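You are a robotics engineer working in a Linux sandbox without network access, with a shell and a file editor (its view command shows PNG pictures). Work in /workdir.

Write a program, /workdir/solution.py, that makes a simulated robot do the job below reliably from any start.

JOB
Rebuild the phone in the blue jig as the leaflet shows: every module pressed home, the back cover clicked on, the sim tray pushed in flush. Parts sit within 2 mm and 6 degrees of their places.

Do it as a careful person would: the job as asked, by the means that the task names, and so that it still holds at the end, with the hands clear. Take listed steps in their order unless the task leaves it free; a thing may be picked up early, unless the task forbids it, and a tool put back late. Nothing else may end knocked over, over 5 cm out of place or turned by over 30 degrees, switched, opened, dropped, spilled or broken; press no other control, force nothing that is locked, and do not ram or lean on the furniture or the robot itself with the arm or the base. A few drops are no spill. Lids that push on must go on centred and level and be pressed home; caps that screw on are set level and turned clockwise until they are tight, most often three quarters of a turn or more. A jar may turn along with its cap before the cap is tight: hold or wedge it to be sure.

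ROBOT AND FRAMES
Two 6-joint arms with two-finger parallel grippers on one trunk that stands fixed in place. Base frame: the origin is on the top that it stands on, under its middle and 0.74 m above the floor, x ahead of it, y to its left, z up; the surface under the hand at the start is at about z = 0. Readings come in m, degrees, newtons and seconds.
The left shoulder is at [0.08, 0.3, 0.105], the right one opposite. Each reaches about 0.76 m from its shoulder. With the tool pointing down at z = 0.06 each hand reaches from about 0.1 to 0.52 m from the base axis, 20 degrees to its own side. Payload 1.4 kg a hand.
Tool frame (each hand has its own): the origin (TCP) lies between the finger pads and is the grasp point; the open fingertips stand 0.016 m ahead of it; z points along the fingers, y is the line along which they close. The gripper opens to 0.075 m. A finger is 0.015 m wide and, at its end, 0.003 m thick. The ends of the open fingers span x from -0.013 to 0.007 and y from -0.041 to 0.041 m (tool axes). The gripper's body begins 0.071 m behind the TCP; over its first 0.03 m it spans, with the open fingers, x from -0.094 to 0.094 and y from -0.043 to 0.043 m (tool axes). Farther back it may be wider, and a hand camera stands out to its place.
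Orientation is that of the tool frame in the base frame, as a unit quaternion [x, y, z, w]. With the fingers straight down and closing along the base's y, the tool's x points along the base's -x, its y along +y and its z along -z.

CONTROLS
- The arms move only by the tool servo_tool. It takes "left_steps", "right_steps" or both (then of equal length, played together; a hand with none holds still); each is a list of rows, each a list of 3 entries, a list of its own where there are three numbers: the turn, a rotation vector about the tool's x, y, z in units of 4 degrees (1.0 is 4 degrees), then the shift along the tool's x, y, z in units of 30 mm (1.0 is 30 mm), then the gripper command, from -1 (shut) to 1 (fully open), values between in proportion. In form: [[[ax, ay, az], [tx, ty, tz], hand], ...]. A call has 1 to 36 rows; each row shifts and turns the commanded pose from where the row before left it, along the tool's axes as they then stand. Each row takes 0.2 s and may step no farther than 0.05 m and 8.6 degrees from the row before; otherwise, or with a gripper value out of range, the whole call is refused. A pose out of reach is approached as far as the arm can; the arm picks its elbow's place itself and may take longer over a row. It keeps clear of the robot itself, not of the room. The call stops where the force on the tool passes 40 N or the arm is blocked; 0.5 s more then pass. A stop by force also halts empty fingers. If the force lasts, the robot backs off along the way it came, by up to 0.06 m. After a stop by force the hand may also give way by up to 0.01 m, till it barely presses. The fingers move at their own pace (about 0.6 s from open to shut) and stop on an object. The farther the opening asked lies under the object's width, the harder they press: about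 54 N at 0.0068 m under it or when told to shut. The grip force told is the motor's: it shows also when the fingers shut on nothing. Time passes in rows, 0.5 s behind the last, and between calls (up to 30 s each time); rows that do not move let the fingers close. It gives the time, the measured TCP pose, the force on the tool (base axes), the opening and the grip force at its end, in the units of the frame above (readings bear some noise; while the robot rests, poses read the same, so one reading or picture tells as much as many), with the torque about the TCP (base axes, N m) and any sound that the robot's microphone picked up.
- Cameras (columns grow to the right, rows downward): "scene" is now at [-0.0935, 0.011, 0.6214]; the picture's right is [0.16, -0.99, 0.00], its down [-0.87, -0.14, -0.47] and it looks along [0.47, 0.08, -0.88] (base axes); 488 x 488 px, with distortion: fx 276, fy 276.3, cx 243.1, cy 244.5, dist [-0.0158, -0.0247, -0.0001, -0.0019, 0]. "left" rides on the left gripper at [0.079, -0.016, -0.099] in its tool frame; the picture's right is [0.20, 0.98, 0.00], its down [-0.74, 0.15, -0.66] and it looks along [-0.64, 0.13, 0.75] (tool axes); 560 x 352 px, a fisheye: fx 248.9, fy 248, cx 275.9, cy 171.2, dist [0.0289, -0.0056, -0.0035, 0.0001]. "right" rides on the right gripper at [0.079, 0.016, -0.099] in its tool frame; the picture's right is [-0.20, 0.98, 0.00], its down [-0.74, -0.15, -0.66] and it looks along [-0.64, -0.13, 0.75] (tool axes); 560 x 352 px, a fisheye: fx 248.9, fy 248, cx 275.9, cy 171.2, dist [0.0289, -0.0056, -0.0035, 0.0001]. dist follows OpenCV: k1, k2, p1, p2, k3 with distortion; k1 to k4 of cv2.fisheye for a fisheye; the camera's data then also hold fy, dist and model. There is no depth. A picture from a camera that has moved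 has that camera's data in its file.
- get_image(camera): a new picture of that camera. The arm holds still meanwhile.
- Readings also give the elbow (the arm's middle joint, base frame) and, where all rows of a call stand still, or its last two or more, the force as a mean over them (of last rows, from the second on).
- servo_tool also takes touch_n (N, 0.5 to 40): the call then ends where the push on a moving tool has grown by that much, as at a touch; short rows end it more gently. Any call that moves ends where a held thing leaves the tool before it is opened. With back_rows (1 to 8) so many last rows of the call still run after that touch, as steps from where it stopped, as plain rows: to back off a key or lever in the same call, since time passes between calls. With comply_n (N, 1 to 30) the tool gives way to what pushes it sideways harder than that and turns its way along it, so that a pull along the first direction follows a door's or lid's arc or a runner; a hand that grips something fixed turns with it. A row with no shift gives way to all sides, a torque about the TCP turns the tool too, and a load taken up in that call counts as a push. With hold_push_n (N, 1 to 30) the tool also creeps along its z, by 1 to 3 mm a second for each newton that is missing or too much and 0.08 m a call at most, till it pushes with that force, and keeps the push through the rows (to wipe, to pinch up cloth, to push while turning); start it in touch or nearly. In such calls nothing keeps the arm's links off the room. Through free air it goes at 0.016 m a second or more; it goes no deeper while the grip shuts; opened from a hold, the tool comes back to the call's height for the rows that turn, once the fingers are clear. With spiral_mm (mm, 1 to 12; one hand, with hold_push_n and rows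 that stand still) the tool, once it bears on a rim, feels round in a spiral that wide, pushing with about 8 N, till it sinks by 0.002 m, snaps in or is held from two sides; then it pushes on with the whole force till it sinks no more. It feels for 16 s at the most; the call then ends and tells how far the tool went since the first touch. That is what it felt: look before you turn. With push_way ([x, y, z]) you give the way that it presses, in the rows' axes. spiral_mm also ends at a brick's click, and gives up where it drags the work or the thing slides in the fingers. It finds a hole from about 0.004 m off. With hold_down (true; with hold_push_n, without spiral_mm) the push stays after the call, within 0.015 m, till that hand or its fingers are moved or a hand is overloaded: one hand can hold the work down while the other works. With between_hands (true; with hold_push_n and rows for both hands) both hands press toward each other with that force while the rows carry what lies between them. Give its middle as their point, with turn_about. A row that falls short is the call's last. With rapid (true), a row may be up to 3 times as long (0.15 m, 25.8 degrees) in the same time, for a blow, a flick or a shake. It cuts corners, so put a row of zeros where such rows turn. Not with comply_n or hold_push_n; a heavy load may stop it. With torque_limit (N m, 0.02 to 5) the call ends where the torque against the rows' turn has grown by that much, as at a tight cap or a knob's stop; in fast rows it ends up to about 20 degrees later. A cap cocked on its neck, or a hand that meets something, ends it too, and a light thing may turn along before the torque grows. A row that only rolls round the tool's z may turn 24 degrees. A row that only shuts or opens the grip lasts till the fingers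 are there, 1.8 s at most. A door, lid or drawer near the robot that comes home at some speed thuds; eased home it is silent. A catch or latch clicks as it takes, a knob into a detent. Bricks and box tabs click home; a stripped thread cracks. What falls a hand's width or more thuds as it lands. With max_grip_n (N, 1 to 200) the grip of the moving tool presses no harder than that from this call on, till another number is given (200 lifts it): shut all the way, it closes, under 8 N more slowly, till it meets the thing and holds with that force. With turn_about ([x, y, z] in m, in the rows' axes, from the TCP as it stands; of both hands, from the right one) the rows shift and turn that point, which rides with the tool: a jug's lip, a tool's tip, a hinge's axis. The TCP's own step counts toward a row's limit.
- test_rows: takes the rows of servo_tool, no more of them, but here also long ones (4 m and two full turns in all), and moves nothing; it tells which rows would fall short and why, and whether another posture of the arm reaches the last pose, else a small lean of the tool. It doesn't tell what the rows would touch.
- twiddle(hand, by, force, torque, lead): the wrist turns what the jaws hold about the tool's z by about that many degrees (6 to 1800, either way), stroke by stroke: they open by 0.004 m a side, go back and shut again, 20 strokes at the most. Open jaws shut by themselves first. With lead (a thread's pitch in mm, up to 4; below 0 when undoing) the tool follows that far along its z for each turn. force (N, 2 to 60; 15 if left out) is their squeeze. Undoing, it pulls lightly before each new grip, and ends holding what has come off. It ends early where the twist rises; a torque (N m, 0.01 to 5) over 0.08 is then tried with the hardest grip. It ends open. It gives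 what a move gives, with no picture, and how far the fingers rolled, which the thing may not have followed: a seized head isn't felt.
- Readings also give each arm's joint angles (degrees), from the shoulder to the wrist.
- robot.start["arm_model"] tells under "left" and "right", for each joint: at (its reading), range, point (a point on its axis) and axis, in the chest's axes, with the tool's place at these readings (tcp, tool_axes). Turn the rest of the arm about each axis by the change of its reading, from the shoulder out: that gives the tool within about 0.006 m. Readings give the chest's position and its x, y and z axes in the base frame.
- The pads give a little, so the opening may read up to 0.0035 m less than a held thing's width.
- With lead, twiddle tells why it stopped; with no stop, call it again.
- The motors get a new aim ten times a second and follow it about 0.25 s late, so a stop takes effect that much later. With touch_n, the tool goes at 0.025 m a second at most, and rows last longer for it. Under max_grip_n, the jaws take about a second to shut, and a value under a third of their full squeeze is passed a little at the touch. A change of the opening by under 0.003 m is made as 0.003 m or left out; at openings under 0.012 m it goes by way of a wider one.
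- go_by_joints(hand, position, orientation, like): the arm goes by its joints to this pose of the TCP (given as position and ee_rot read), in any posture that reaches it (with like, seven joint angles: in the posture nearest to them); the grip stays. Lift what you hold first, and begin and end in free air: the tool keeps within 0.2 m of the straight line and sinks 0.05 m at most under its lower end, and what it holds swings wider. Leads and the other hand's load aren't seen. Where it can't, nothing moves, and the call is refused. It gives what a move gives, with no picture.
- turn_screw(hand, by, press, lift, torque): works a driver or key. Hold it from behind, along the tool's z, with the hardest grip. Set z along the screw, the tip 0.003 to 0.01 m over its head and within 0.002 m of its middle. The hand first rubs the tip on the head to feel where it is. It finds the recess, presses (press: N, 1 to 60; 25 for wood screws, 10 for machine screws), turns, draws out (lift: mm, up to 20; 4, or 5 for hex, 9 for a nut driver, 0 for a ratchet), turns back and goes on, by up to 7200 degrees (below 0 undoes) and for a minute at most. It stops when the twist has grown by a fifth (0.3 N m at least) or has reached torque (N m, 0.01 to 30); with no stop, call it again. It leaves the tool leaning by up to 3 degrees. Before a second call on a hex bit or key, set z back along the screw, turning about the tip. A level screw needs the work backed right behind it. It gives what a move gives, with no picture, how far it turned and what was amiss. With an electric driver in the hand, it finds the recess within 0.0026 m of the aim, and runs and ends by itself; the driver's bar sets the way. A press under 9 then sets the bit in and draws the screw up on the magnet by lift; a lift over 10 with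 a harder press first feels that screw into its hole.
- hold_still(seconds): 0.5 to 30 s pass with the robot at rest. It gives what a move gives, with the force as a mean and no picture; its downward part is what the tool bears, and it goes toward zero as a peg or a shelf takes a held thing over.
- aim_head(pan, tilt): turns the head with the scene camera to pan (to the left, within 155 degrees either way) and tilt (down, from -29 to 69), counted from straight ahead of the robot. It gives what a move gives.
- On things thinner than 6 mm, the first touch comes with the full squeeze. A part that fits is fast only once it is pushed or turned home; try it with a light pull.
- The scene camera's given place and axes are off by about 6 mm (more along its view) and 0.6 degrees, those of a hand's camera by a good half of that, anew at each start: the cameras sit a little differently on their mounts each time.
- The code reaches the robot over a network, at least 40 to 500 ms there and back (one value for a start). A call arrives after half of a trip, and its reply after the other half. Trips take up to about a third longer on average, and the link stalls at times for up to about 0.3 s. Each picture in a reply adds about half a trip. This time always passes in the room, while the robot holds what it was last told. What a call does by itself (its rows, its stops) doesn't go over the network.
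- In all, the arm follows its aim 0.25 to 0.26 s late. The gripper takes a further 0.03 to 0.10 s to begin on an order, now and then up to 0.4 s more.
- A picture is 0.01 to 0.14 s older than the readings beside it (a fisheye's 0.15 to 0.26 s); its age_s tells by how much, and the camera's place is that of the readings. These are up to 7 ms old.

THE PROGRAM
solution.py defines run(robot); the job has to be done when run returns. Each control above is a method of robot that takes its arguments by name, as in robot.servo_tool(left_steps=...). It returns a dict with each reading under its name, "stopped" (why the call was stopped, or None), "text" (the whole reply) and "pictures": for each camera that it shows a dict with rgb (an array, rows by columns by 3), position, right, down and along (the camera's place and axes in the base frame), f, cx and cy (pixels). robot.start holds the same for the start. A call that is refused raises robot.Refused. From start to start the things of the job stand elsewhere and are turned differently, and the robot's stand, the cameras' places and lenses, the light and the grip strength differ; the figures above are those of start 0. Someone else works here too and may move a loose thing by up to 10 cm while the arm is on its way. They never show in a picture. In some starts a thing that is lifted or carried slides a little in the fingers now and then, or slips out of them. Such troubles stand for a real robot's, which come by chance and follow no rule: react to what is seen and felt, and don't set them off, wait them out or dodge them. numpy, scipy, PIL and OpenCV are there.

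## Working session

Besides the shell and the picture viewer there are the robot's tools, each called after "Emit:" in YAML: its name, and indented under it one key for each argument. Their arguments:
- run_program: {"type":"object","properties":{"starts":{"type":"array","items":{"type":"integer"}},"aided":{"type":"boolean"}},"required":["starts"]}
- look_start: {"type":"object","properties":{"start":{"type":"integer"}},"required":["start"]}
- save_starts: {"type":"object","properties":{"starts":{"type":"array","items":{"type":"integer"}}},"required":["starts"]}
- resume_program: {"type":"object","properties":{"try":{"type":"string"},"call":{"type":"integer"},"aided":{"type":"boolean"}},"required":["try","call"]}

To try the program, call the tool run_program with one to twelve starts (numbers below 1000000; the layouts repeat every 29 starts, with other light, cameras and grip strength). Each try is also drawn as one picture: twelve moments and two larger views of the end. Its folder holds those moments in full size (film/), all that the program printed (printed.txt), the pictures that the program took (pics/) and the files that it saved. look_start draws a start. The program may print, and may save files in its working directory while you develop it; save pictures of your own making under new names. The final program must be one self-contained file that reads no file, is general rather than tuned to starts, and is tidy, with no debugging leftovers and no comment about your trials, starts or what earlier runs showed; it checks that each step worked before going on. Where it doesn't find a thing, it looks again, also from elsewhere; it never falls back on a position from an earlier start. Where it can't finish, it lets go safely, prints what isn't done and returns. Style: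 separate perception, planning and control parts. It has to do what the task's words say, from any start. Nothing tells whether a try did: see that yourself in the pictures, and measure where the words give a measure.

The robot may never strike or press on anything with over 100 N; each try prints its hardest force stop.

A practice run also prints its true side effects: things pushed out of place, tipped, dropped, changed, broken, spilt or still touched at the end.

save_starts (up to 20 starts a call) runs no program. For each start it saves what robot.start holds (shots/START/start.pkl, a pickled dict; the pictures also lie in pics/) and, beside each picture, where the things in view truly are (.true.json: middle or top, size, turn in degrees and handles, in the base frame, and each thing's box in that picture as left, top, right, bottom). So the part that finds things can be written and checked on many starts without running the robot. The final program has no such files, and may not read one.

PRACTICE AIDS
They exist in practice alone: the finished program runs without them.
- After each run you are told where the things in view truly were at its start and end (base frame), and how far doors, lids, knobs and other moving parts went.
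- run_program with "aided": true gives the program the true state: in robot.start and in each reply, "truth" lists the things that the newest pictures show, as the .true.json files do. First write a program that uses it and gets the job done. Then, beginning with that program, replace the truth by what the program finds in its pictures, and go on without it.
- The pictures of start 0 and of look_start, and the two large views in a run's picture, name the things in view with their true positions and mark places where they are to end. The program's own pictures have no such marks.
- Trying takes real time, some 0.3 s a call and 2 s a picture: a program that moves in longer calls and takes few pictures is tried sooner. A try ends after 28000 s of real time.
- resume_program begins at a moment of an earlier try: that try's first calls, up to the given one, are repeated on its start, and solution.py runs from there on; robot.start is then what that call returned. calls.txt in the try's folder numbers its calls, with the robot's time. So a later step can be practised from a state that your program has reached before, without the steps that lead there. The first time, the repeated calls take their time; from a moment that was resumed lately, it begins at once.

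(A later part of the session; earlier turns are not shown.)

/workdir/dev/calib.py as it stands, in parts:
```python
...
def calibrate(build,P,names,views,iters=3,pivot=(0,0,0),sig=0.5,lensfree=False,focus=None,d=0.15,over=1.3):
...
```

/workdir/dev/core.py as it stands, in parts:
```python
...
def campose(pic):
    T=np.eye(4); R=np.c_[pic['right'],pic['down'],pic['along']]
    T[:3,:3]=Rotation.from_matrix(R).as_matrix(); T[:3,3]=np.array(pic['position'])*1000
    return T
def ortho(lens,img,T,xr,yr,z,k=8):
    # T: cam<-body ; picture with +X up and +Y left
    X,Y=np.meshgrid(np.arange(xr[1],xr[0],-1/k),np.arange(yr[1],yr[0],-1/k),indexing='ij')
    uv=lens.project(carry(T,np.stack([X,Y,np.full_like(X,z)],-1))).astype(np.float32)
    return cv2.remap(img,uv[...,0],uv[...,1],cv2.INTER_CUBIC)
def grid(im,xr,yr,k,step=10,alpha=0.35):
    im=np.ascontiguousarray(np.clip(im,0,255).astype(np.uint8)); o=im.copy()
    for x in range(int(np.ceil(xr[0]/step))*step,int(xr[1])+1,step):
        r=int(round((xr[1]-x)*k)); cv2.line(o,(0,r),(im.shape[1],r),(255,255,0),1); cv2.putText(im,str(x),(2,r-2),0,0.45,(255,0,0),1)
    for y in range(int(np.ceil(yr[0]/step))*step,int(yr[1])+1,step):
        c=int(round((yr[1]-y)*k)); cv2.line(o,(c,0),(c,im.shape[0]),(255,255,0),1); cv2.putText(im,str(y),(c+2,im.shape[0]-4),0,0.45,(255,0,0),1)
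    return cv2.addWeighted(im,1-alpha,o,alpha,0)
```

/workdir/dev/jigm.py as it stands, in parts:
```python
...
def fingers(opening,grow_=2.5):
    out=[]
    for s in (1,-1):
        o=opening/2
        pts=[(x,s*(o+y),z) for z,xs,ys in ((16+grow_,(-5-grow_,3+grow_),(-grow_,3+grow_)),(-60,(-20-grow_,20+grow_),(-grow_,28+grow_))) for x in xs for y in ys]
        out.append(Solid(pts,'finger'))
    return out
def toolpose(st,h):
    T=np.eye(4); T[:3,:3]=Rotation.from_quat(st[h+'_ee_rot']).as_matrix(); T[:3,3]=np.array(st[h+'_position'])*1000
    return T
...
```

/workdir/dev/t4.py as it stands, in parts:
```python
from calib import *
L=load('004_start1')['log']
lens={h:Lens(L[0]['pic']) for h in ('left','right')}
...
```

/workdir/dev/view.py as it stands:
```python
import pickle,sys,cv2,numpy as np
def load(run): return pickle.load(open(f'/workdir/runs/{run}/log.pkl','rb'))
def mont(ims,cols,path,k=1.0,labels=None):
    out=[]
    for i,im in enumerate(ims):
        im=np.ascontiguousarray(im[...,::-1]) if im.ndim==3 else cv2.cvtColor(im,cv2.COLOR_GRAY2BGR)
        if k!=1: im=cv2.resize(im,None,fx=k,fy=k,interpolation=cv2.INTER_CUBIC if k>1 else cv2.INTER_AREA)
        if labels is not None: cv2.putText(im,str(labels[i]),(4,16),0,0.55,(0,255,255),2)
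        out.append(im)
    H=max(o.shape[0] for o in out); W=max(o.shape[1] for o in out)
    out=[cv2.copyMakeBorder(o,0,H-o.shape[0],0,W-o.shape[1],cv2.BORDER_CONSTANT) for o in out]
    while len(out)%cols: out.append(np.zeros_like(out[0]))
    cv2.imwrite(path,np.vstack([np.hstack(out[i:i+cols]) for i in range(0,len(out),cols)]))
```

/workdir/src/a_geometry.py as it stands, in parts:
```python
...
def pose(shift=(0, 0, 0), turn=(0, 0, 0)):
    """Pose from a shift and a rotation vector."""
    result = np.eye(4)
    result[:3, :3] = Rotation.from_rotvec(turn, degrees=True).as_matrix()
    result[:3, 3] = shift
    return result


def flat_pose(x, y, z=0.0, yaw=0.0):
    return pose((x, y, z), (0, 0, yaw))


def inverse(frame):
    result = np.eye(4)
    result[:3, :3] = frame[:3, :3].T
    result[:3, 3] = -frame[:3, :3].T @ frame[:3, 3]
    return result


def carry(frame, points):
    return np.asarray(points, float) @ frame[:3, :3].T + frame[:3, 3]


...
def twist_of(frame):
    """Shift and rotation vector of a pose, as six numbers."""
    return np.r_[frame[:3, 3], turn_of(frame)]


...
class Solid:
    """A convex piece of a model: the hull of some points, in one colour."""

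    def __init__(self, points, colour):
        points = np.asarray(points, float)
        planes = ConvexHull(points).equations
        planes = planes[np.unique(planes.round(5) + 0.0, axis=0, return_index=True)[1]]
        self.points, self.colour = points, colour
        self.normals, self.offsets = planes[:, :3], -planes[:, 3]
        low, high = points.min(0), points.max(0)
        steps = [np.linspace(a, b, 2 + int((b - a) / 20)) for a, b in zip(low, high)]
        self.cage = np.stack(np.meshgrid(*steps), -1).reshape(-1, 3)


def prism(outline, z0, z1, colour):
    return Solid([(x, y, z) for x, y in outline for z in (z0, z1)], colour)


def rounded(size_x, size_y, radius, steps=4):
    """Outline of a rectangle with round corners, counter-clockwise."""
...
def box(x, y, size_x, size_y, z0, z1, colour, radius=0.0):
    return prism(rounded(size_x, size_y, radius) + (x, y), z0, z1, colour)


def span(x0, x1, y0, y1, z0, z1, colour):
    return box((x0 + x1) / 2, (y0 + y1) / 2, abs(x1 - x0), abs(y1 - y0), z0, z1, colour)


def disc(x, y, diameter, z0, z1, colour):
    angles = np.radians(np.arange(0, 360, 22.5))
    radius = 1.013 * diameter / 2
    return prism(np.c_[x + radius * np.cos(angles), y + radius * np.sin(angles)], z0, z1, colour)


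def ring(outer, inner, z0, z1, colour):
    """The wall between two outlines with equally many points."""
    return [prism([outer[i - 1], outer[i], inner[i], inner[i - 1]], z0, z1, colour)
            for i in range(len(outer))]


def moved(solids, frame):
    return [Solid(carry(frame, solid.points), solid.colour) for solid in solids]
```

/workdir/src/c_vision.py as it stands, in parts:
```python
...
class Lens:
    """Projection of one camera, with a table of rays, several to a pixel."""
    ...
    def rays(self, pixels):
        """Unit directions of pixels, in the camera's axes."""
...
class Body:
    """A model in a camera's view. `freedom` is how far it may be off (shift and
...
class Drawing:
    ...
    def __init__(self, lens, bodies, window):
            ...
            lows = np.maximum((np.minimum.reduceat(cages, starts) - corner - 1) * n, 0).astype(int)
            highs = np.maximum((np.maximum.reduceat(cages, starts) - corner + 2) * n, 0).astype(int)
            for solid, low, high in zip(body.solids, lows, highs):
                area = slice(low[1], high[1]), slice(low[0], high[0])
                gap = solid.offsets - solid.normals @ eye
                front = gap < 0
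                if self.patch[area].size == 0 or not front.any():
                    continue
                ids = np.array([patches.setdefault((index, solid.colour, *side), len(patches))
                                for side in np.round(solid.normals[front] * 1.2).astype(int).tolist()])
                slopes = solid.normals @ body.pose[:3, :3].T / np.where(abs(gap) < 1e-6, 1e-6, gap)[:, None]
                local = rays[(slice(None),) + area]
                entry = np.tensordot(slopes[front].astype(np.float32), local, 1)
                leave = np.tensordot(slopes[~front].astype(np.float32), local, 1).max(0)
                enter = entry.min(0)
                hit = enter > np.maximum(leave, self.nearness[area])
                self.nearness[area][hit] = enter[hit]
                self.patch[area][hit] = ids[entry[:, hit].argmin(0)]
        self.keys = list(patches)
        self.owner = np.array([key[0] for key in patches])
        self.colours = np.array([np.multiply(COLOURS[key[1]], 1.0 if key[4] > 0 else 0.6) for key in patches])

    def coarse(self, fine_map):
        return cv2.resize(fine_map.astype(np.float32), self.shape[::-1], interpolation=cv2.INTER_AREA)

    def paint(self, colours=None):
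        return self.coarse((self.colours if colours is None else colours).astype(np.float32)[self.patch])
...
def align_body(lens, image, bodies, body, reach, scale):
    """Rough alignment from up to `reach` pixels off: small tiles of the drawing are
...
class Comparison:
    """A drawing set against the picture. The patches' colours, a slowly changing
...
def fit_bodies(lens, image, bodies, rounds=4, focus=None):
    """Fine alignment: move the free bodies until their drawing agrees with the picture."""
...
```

View /tmp/a.png

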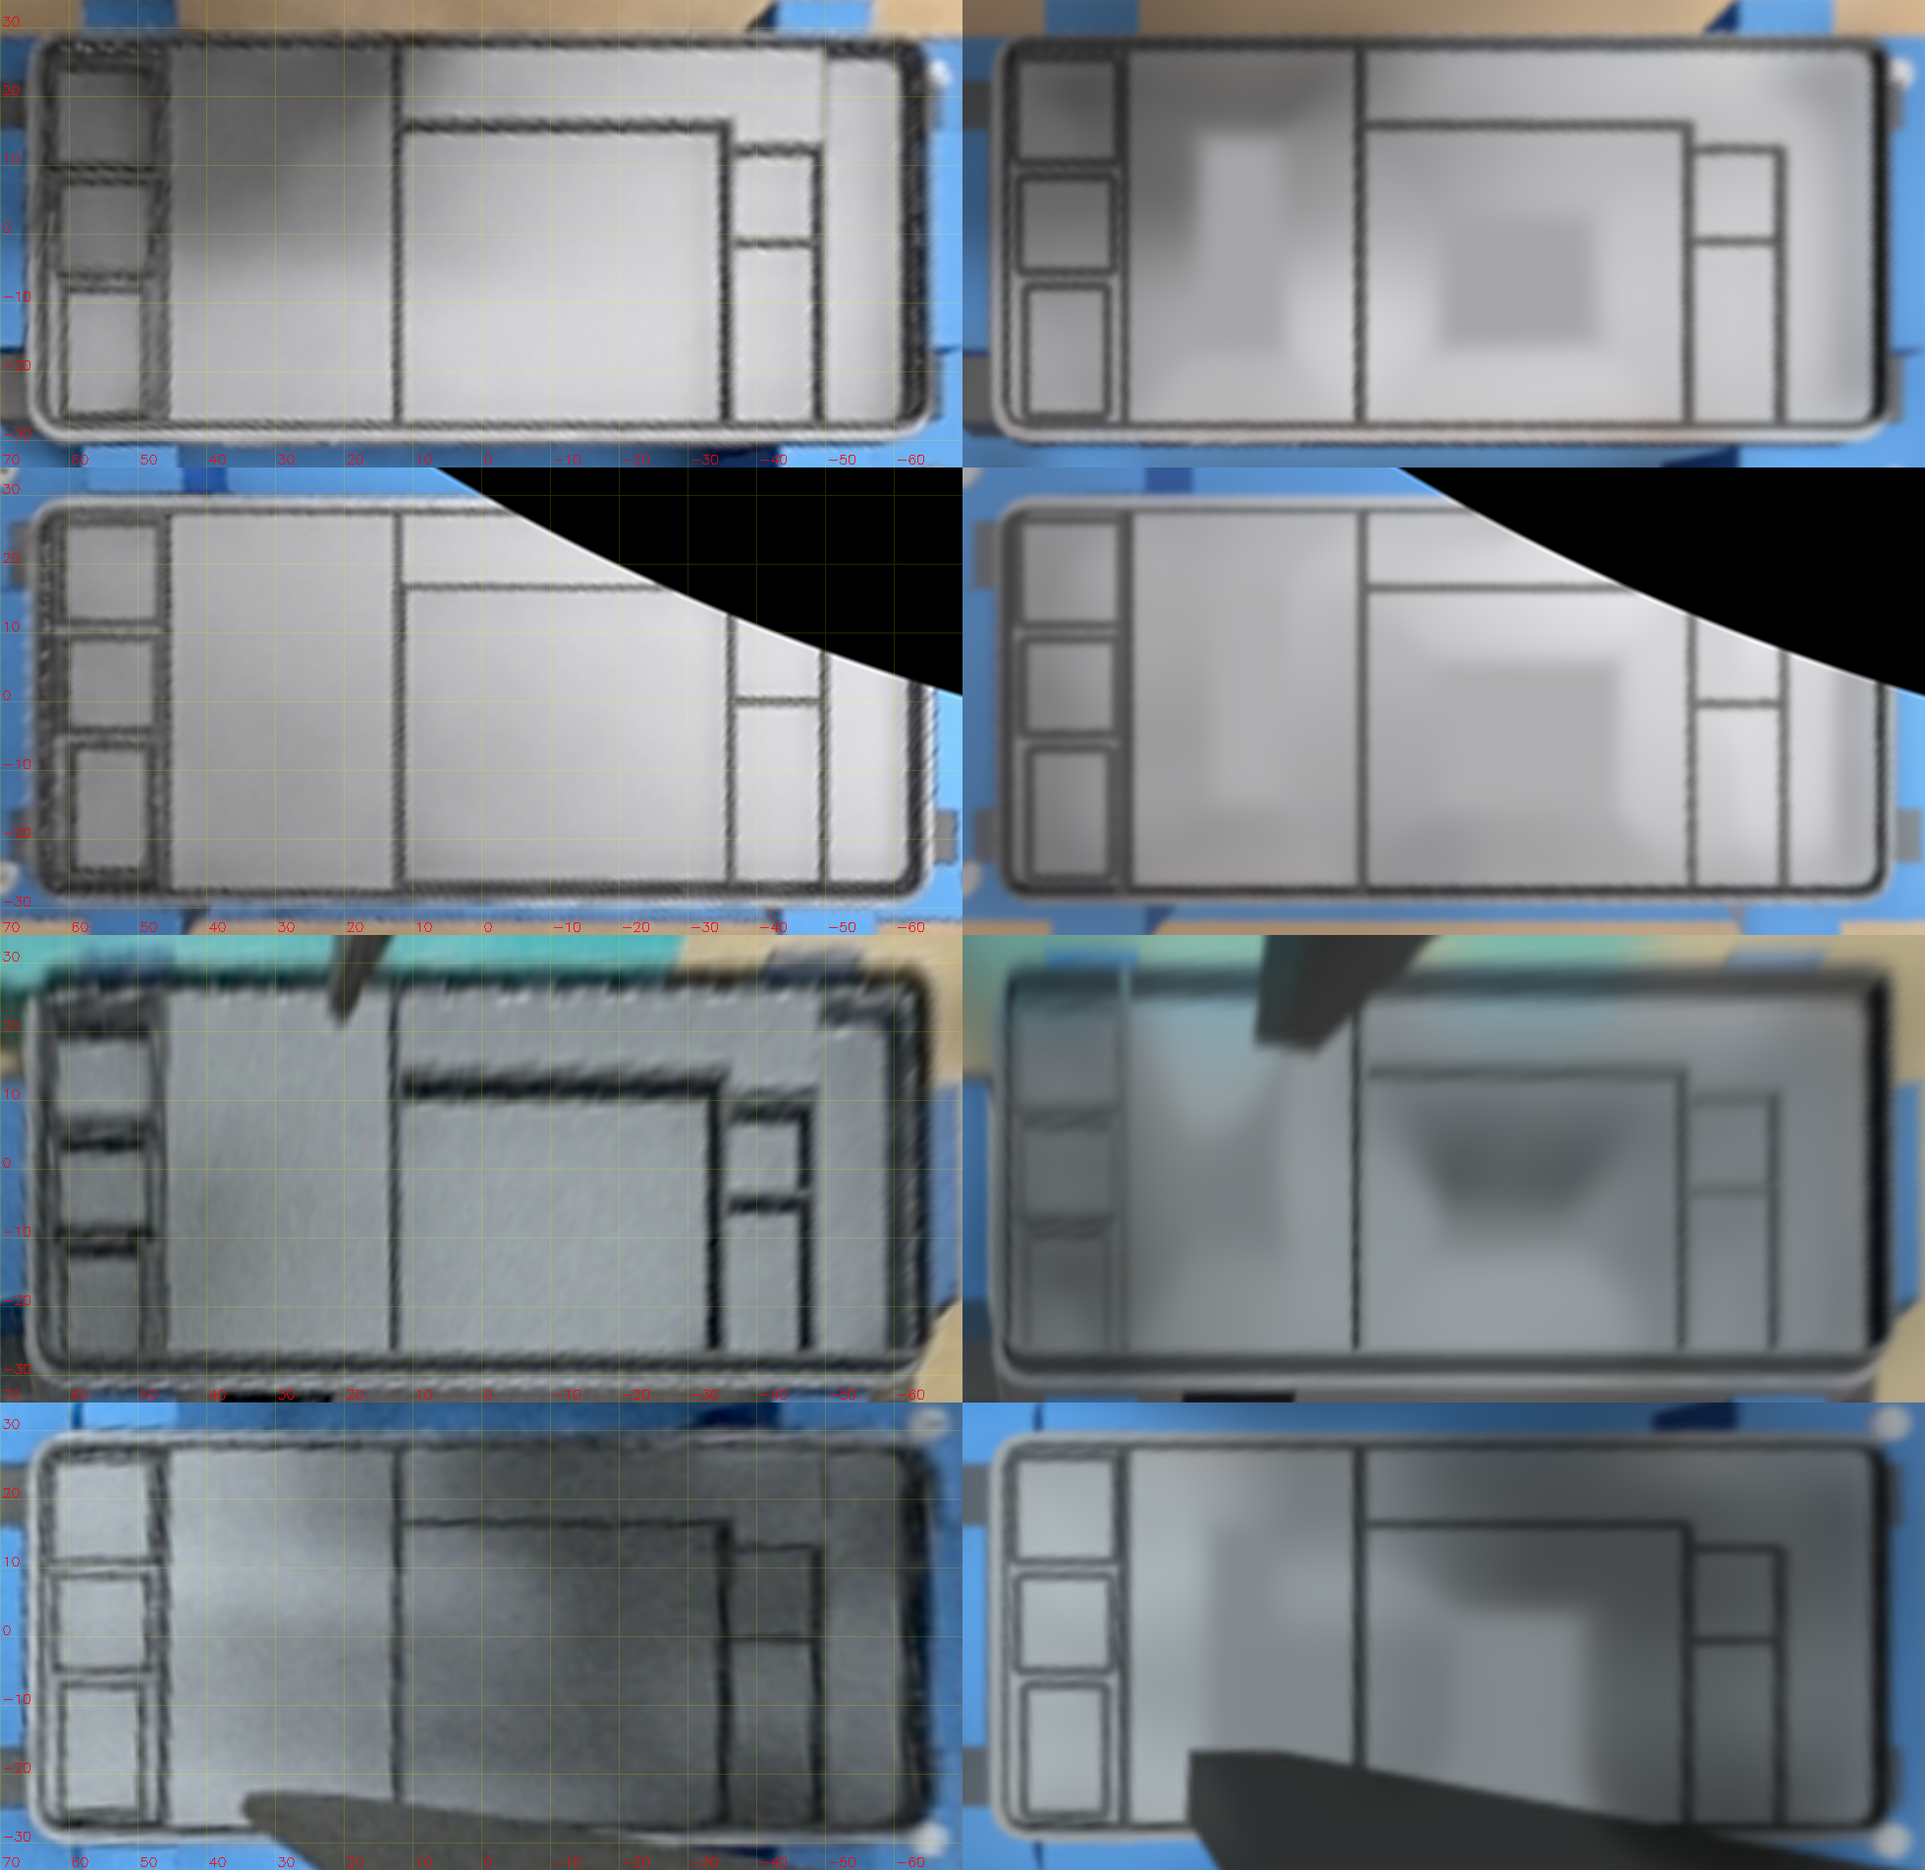

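```bash
cd /workdir/src; python3 - <<'E'
s=open('a_geometry.py').read()
s=s.replace('''    """A convex piece of a model: the hull of some points, in one colour."""

    def __init__(self, points, colour):''','''    """A convex piece of a model: the hull of some points, in one colour.
    With a `floor` colour it is a hollow in the pieces listed before it."""

    def __init__(self, points, colour, floor=None):''')
s=s.replace("self.points, self.colour = points, colour","self.points, self.colour, self.floor = points, colour, floor")
s=s.replace("Solid(carry(frame, solid.points), solid.colour)","Solid(carry(frame, solid.points), solid.colour, solid.floor)")
open('a_geometry.py','w').write(s)
s=open('c_vision.py').read()
i=s.index("                ids = np.array([patches"); j=s.index("        self.keys = list")
s=s[:i]+'''                slopes = solid.normals @ body.pose[:3, :3].T / np.where(abs(gap) < 1e-6, 1e-6, gap)[:, None]
                local = rays[(slice(None),) + area]
                entries = np.tensordot(slopes[front].astype(np.float32), local, 1)
                exits = np.tensordot(slopes[~front].astype(np.float32), local, 1)
                enter, leave, present = entries.min(0), exits.max(0), self.nearness[area]
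                if solid.floor is None:
                    hit = enter > np.maximum(leave, present)
                    normals, face, depth = solid.normals[front], entries[:, hit].argmin(0), enter
                else:
                    hit = (enter > present) & (leave < present)
                    normals, face, depth = -solid.normals[~front], exits[:, hit].argmax(0), leave
                keys = [(index, solid.floor if solid.floor and normal[2] > 0.99 else solid.colour,
                         *np.round(normal * 1.2).astype(int).tolist()) for normal in normals]
                present[hit] = depth[hit]
                self.patch[area][hit] = np.array([patches.setdefault(key, len(patches)) for key in keys])[face]
'''+s[j:]
open('c_vision.py','w').write(s)
E
cd ../dev; cat > t5.py <<'E'
from calib import *
JP2=dict(bx=83.9,by=181.2,bz=5.3,sx=34.4,sy=82.8,sd=5.7,sz=7.3,px=52,py=144.9,pz=21.8,
 cx0=30.5,cx1=36.2,cy=51.4,cw=14,cz=26.6,ey0=66.7,ey1=72.4,ew=32.4,ez=26.8,
 fr=5.2,fz=27.5,deck=28,rim_o=1.5,rim_i=2.4,rimz=30,fw=60,fl=132,
 clear=0.5,lead=1.0,y1=46.4,y2=12.4,h1=29.5,w1=1.0,
 lcx=18.6,lcy=55,lcz=26.3,scx=1.9,scy=55,scz=26.3,epx=-16.7,epy=55,epz=26.3,
 btx=-6,bty=-12,btz=26.3,mox=6,moy=-43,moz=26.3,spx=-14,spy=-43,spz=26.3,pox=0,poy=-56,poz=26.3,
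 ty=29.2,tw=16.9,tz0=25,tz1=26.8)
def jig2(p):
    g=type('P',(),p); S=[box(0,0,g.bx,g.by,0,g.bz,'blue'),box(0,0,g.px,g.py,g.bz,g.pz,'pad')]
    for a in (1,-1):
        S.append(span(-g.ew/2,g.ew/2,a*g.ey0,a*g.ey1,g.bz,g.ez,'blue'))
        for b in (1,-1):
            S.append(disc(a*g.sx,b*g.sy,g.sd,g.bz,g.sz,'screw'))
            S.append(span(a*g.cx0,a*g.cx1,b*g.cy-g.cw/2,b*g.cy+g.cw/2,g.bz,g.cz,'blue'))
    S.append(box(0,0,g.fw,g.fl,22,g.fz,'case',g.fr))
    o=rounded(60-2*g.rim_o,132-2*g.rim_o,g.fr-g.rim_o,3); i=rounded(60-2*g.rim_i,132-2*g.rim_i,g.fr-g.rim_i,3)
    S.append(prism(i,26,g.deck,'deck'))
    for n,sx,sy in (('bt',43,47),('po',54,11),('sp',26,12),('mo',12,12),('lc',13,13),('sc',12,12),('ep',17,10)):
        c=np.array([p[n+'x'],p[n+'y']]); z=p[n+'z']
        lo=rounded(sx+2*g.clear,sy+2*g.clear,0)+c; hi=rounded(sx+2*(g.clear+g.lead),sy+2*(g.clear+g.lead),0)+c
        S.append(Solid([(*q,z) for q in lo]+[(*q,g.deck+0.02) for q in hi],'rib','deck'))
    S+=ring(o,i,25,g.rimz,'rib')
    for y in (g.y1,g.y2): S.append(span(-27.6,27.6,y-g.w1/2,y+g.w1/2,27,g.h1,'rib'))
    S.append(span(-g.fw/2-0.03,-29,g.ty-g.tw/2,g.ty+g.tw/2,g.tz0,g.tz1,'slot'))
    return S
if __name__=='__main__':
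    L=load('004_start1')['log']
    lens={h:Lens(L[0]['pic']) for h in ('left','right')}
    views=[]
    P,vs=pickle.load(open('jv2.pkl','rb'))
    for i,T in vs:
        l=L[i]; C=inverse(campose(l['pic']))
        views.append(dict(i=i,lens=lens[l['h']],img=l['pic']['rgb'].astype(np.float32),pose=T,others=[Body(fingers(75),C@toolpose(l['st'],l['h']),mask=True)]))
    P=calibrate(jig2,JP2,[n for n in JP2 if n not in ('fz','fl')],views,10,(0,0,28),lensfree=True)
    pickle.dump((P,[(v['i'],v['pose']) for v in views]),open('jv4.pkl','wb'))
    out=[]
    for v in views:
        if v['i'] in (0,49,51):
            out.append(grid(ortho(v['lens'],(v['img']/255)**0.7*255,v['pose'],(-34,34),(-70,70),28,6),(-34,34),(-70,70),6,alpha=0.1))
            b=Body(jig2(P),v['pose']); w=(slice(0,352),slice(0,560)); s=Comparison(v['lens'],v['img'],[b]+v['others'],w)
            out.append(ortho(v['lens'],(s.model.clip(0,255)/255)**0.7*255,v['pose'],(-34,34),(-70,70),28,6).clip(0,255).astype(np.uint8))
    mont(out,2,'/tmp/a.png')
E
export OMP_NUM_THREADS=1 OPENBLAS_NUM_THREADS=1; python3 t5.py | tail -5
```

```text
it 8 match 0.846 maxstep 0.11 17s
  lens [250.25 249.35] [277.48 173.05] 0.0229 [0.28 0.42 0.38 0.05]
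  lens [246.72 245.82] [273.73 171.71] 0.0284 [0.28 0.36 0.32 0.05]
it 9 match 0.847 maxstep 0.05 17s
bx=83.97, by=180.85, bz=5.07, sx=34.36, sy=82.73, sd=5.68, sz=6.93, px=52.22, py=145.11, pz=21.4, cx0=30.61, cx1=36.29, cy=51.35, cw=14.03, cz=26.35, ey0=66.8, ey1=72.49, ew=32.35, ez=26.46, fr=5.24, deck=27.64, rim_o=1.4, rim_i=2.44, rimz=29.54, fw=60.09, clear=0.38, lead=1.14, y1=46.46, y2=12.2, h1=28.87, w1=1.23, lcx=18.68, lcy=55.17, lcz=25.26, scx=1.99, scy=55.15, scz=25.31, epx=-16.69, epy=55.13, epz=25.35, btx=-5.7, bty=-12.29, btz=25.25, mox=6.31, moy=-44.14, moz=25.29, spx=-14.11, spy=-44.32, spz=24.72, pox=0.35, poy=-56.38, poz=26.03, ty=29.07(0.1), tw=16.87(0.2), tz0=24.88, tz1=26.68
```

View /tmp/a.png

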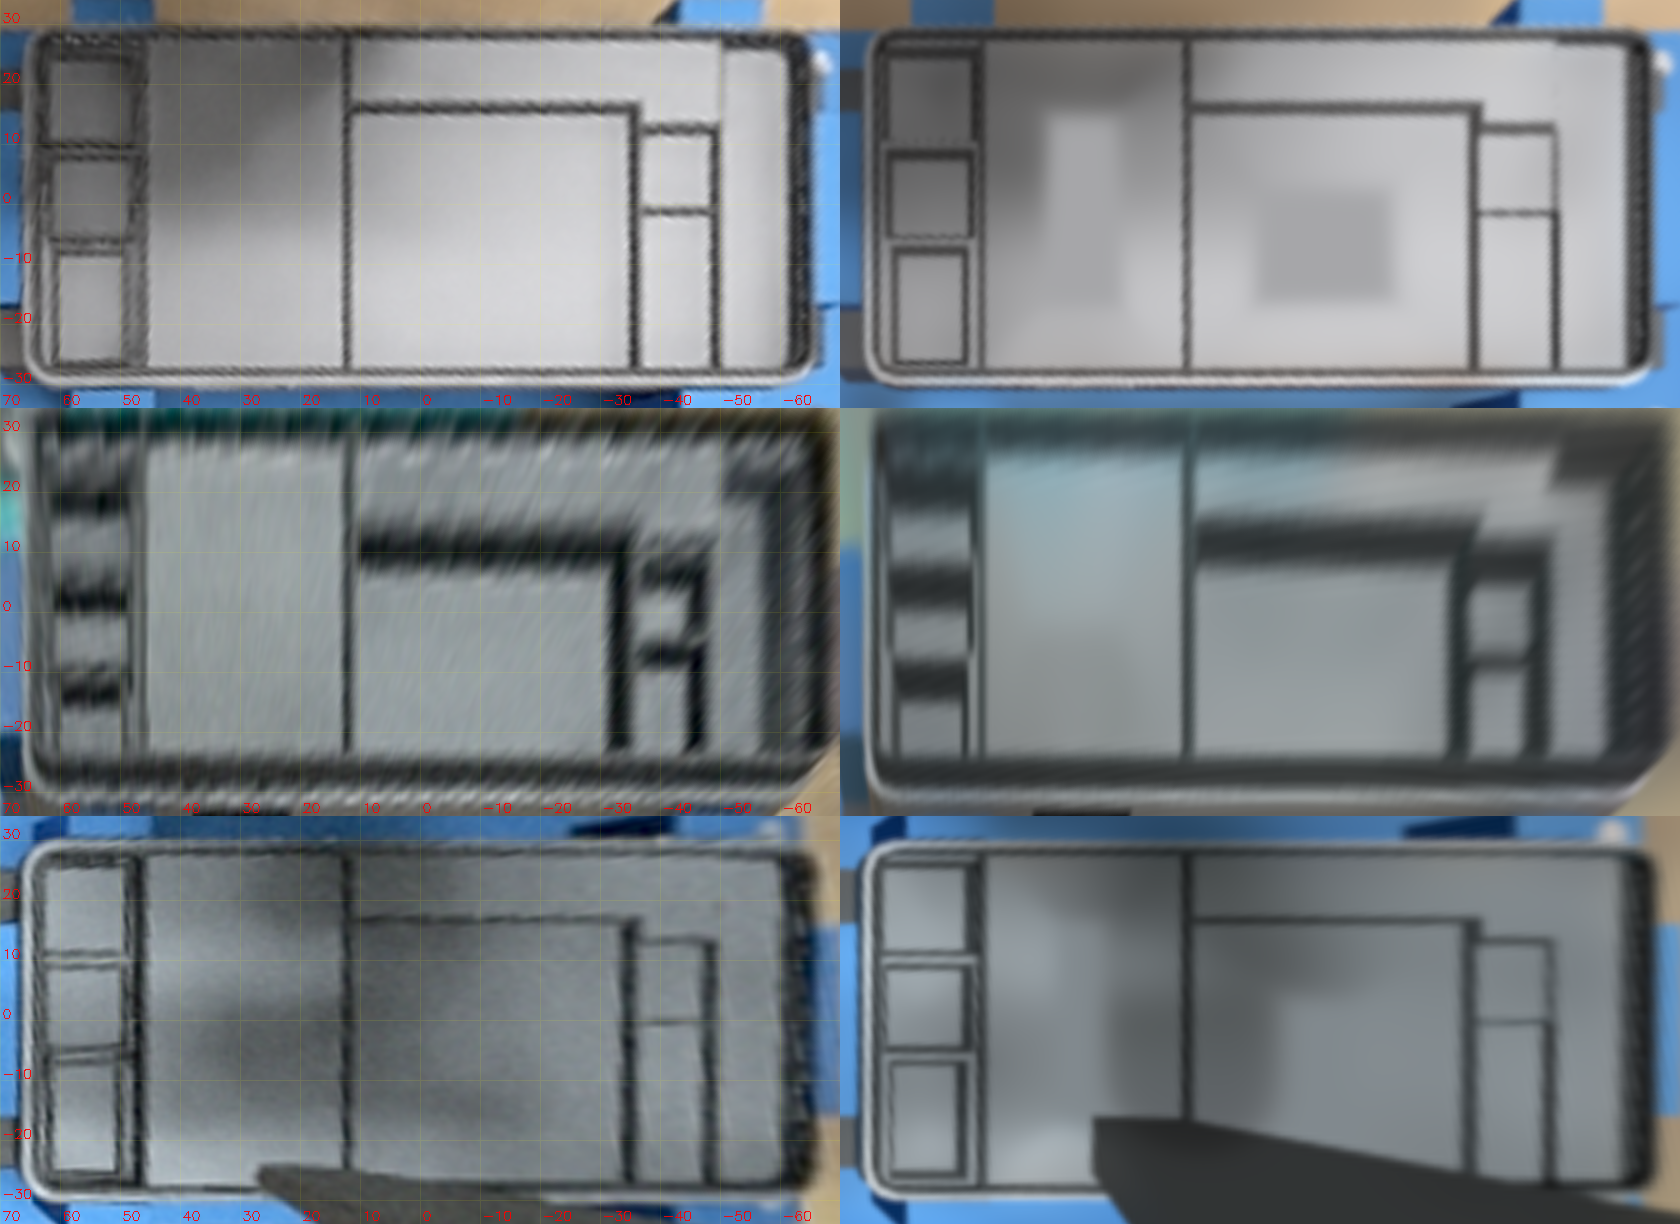

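```bash
cd /workdir/dev
cat > t6.py <<'E'
from jigm import *
L=load('004_start1')['log']
lens=Lens(L[0]['pic'])
def rest(kind):
    S=[box(0,0,170,120,0,4,'pink')]
    parts={'brd':[(-45,30,54,32,1.2,'green'),(60,-2,17,10,6,'white'),(2,-28,30,16,2,'steel'),(-55,-28,26,22,3,'steel'),(60,-40,17,13,3,'copper'),(18,36,13,13,6,'die'),(60,36,12,12,6,'die')],
     'mod':[(-46,24,43,47,6,'chip'),(-45,-42,54,11,1.2,'navy'),(14,-42,26,12,7,'black'),(60,4,8,76,4,'orange'),(14,-2,10,10,6,'gold')]}[kind]
    for x,y,a,b,h,c in parts: S+=[box(x,y,a*0.6,b*0.6,4,14,'post'),box(x,y,a,b,14,14+h,c)]
    return S
W={'brd':flat_pose(344,253,0,2),'mod':flat_pose(339,-194,0,16)}
views=[]
for i,l in enumerate(L):
    if l['tag'] not in W: continue
    p=l['pic']; C=inverse(campose(p)); img=p['rgb'].astype(np.float32); t=time.time()
    b=Body(rest(l['tag']),C@W[l['tag']],(15,15,8,4,4,4),(0,0,14)); f=Body(fingers(75),C@toolpose(l['st'],l['h']),mask=True)
    m=[align_body(lens,img,[b,f],b,r,k) for r,k in ((60,3),(16,2),(6,1))]; t1=time.time()
    fit_bodies(lens,img,[b,f],6)
    print(i,np.array(m),twist_of(inverse(W[l['tag']])@campose(p)@b.pose),'%.2f'%b.match)
    views.append((i,b.pose))
pickle.dump(views,open('rv.pkl','wb'))
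V=dict(views); out=[]
for i,c,s,z in ((37,(-45,30),(30,19),15.2),(42,(-55,-28),(30,19),17),(35,(2,-28),(30,19),16),(41,(60,-20),(30,19),18),(34,(40,36),(30,19),20),(23,(-45,-42),(30,19),15.2),(16,(14,-22),(30,19),20),(16,(60,4),(45,19),18)):
    sx,sy=s
    if i in (41,16): sx,sy=sy,sx
    T=V[i]@flat_pose(c[0],c[1]); o=grid(ortho(lens,L[i]['pic']['rgb'],T,(-sx,sx),(-sy,sy),z,10),(-sx,sx),(-sy,sy),10,5,0.25)
    out.append(o if sx>sy else np.rot90(o))
mont(out,4,'/tmp/a.png')
E
python3 t6.py
```

```text
16 [0.59 0.54 0.49] [  1.64 -13.79  -3.99  -0.76   4.02   2.84] 0.58
17 [0.47 0.45 0.44] [  1.73  -9.58 -11.25  -1.98   5.62   2.47] 0.58
18 [0.5  0.43 0.49] [ -2.83 -11.59  -0.4   -0.22   4.82   2.87] 0.62
19 [0.45 0.48 0.44] [-2.67 -7.79 -6.28 -0.02  5.76  2.7 ] 0.56
20 [0.54 0.52 0.52] [  6.72 -11.17 -14.35  -2.61   5.02   2.14] 0.55
21 [0.46 0.45 0.47] [ 4.69 -8.86 -6.8  -1.84  3.99  2.61] 0.59
22 [0.49 0.48 0.5 ] [ 2.07 -6.29 -8.07 -2.    4.05  2.88] 0.68
23 [0.54 0.53 0.48] [  2.66  -3.76 -15.41  -2.05   4.02   2.85] 0.60
24 [0.58 0.58 0.52] [ 0.21  8.12 -9.91  0.42  3.42  2.27] 0.61
25 [0.47 0.46 0.49] [  0.66  -9.64 -10.77  -1.78   5.45   2.52] 0.56
26 [0.42 0.39 0.42] [-10.09  -7.11 -10.25   0.54   4.77   2.79] 0.65
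27 [0.51 0.51 0.55] [-10.42  -2.86 -16.88   0.64   4.88   2.73] 0.65
34 [0.57 0.53 0.49] [ 2.14 -9.64 -6.19 -1.91 -1.7   1.91] 0.76
35 [0.59 0.62 0.54] [ 2.14 -8.49 -3.91 -2.19 -1.7   1.68] 0.76
36 [0.55 0.52 0.45] [-1.43 -8.68 -6.73 -1.27 -0.97  2.28] 0.74
37 [0.57 0.54 0.55] [-1.87 -7.07 -5.88 -1.31 -0.96  2.18] 0.80
38 [0.54 0.57 0.54] [ 4.73 -9.44  1.35 -2.97 -1.99  0.77] 0.66
39 [0.57 0.54 0.45] [  4.15 -10.75   3.11  -2.98  -1.69   0.53] 0.59
40 [0.58 0.54 0.47] [ -4.38 -10.47  -6.48  -3.22  -0.94   1.84] 0.68
41 [0.48 0.49 0.45] [-8.63 -8.2  -6.97 -2.4  -0.43  1.67] 0.77
42 [0.51 0.54 0.46] [-9.03 -6.38 -5.81 -2.16 -0.6   1.76] 0.63
43 [0.54 0.44 0.46] [-5.06 -5.07 -0.35 -1.48 -0.02  0.97] 0.54
44 [0.6  0.61 0.54] [ 2.22 -8.61 -3.71 -2.22 -1.56  1.72] 0.76
45 [0.56 0.56 0.52] [ 9.07  1.89 -3.44 -0.32 -1.63  2.18] 0.78
46 [0.61 0.56 0.57] [ 9.1   4.29 -0.59 -0.61 -2.18  1.99] 0.77
```

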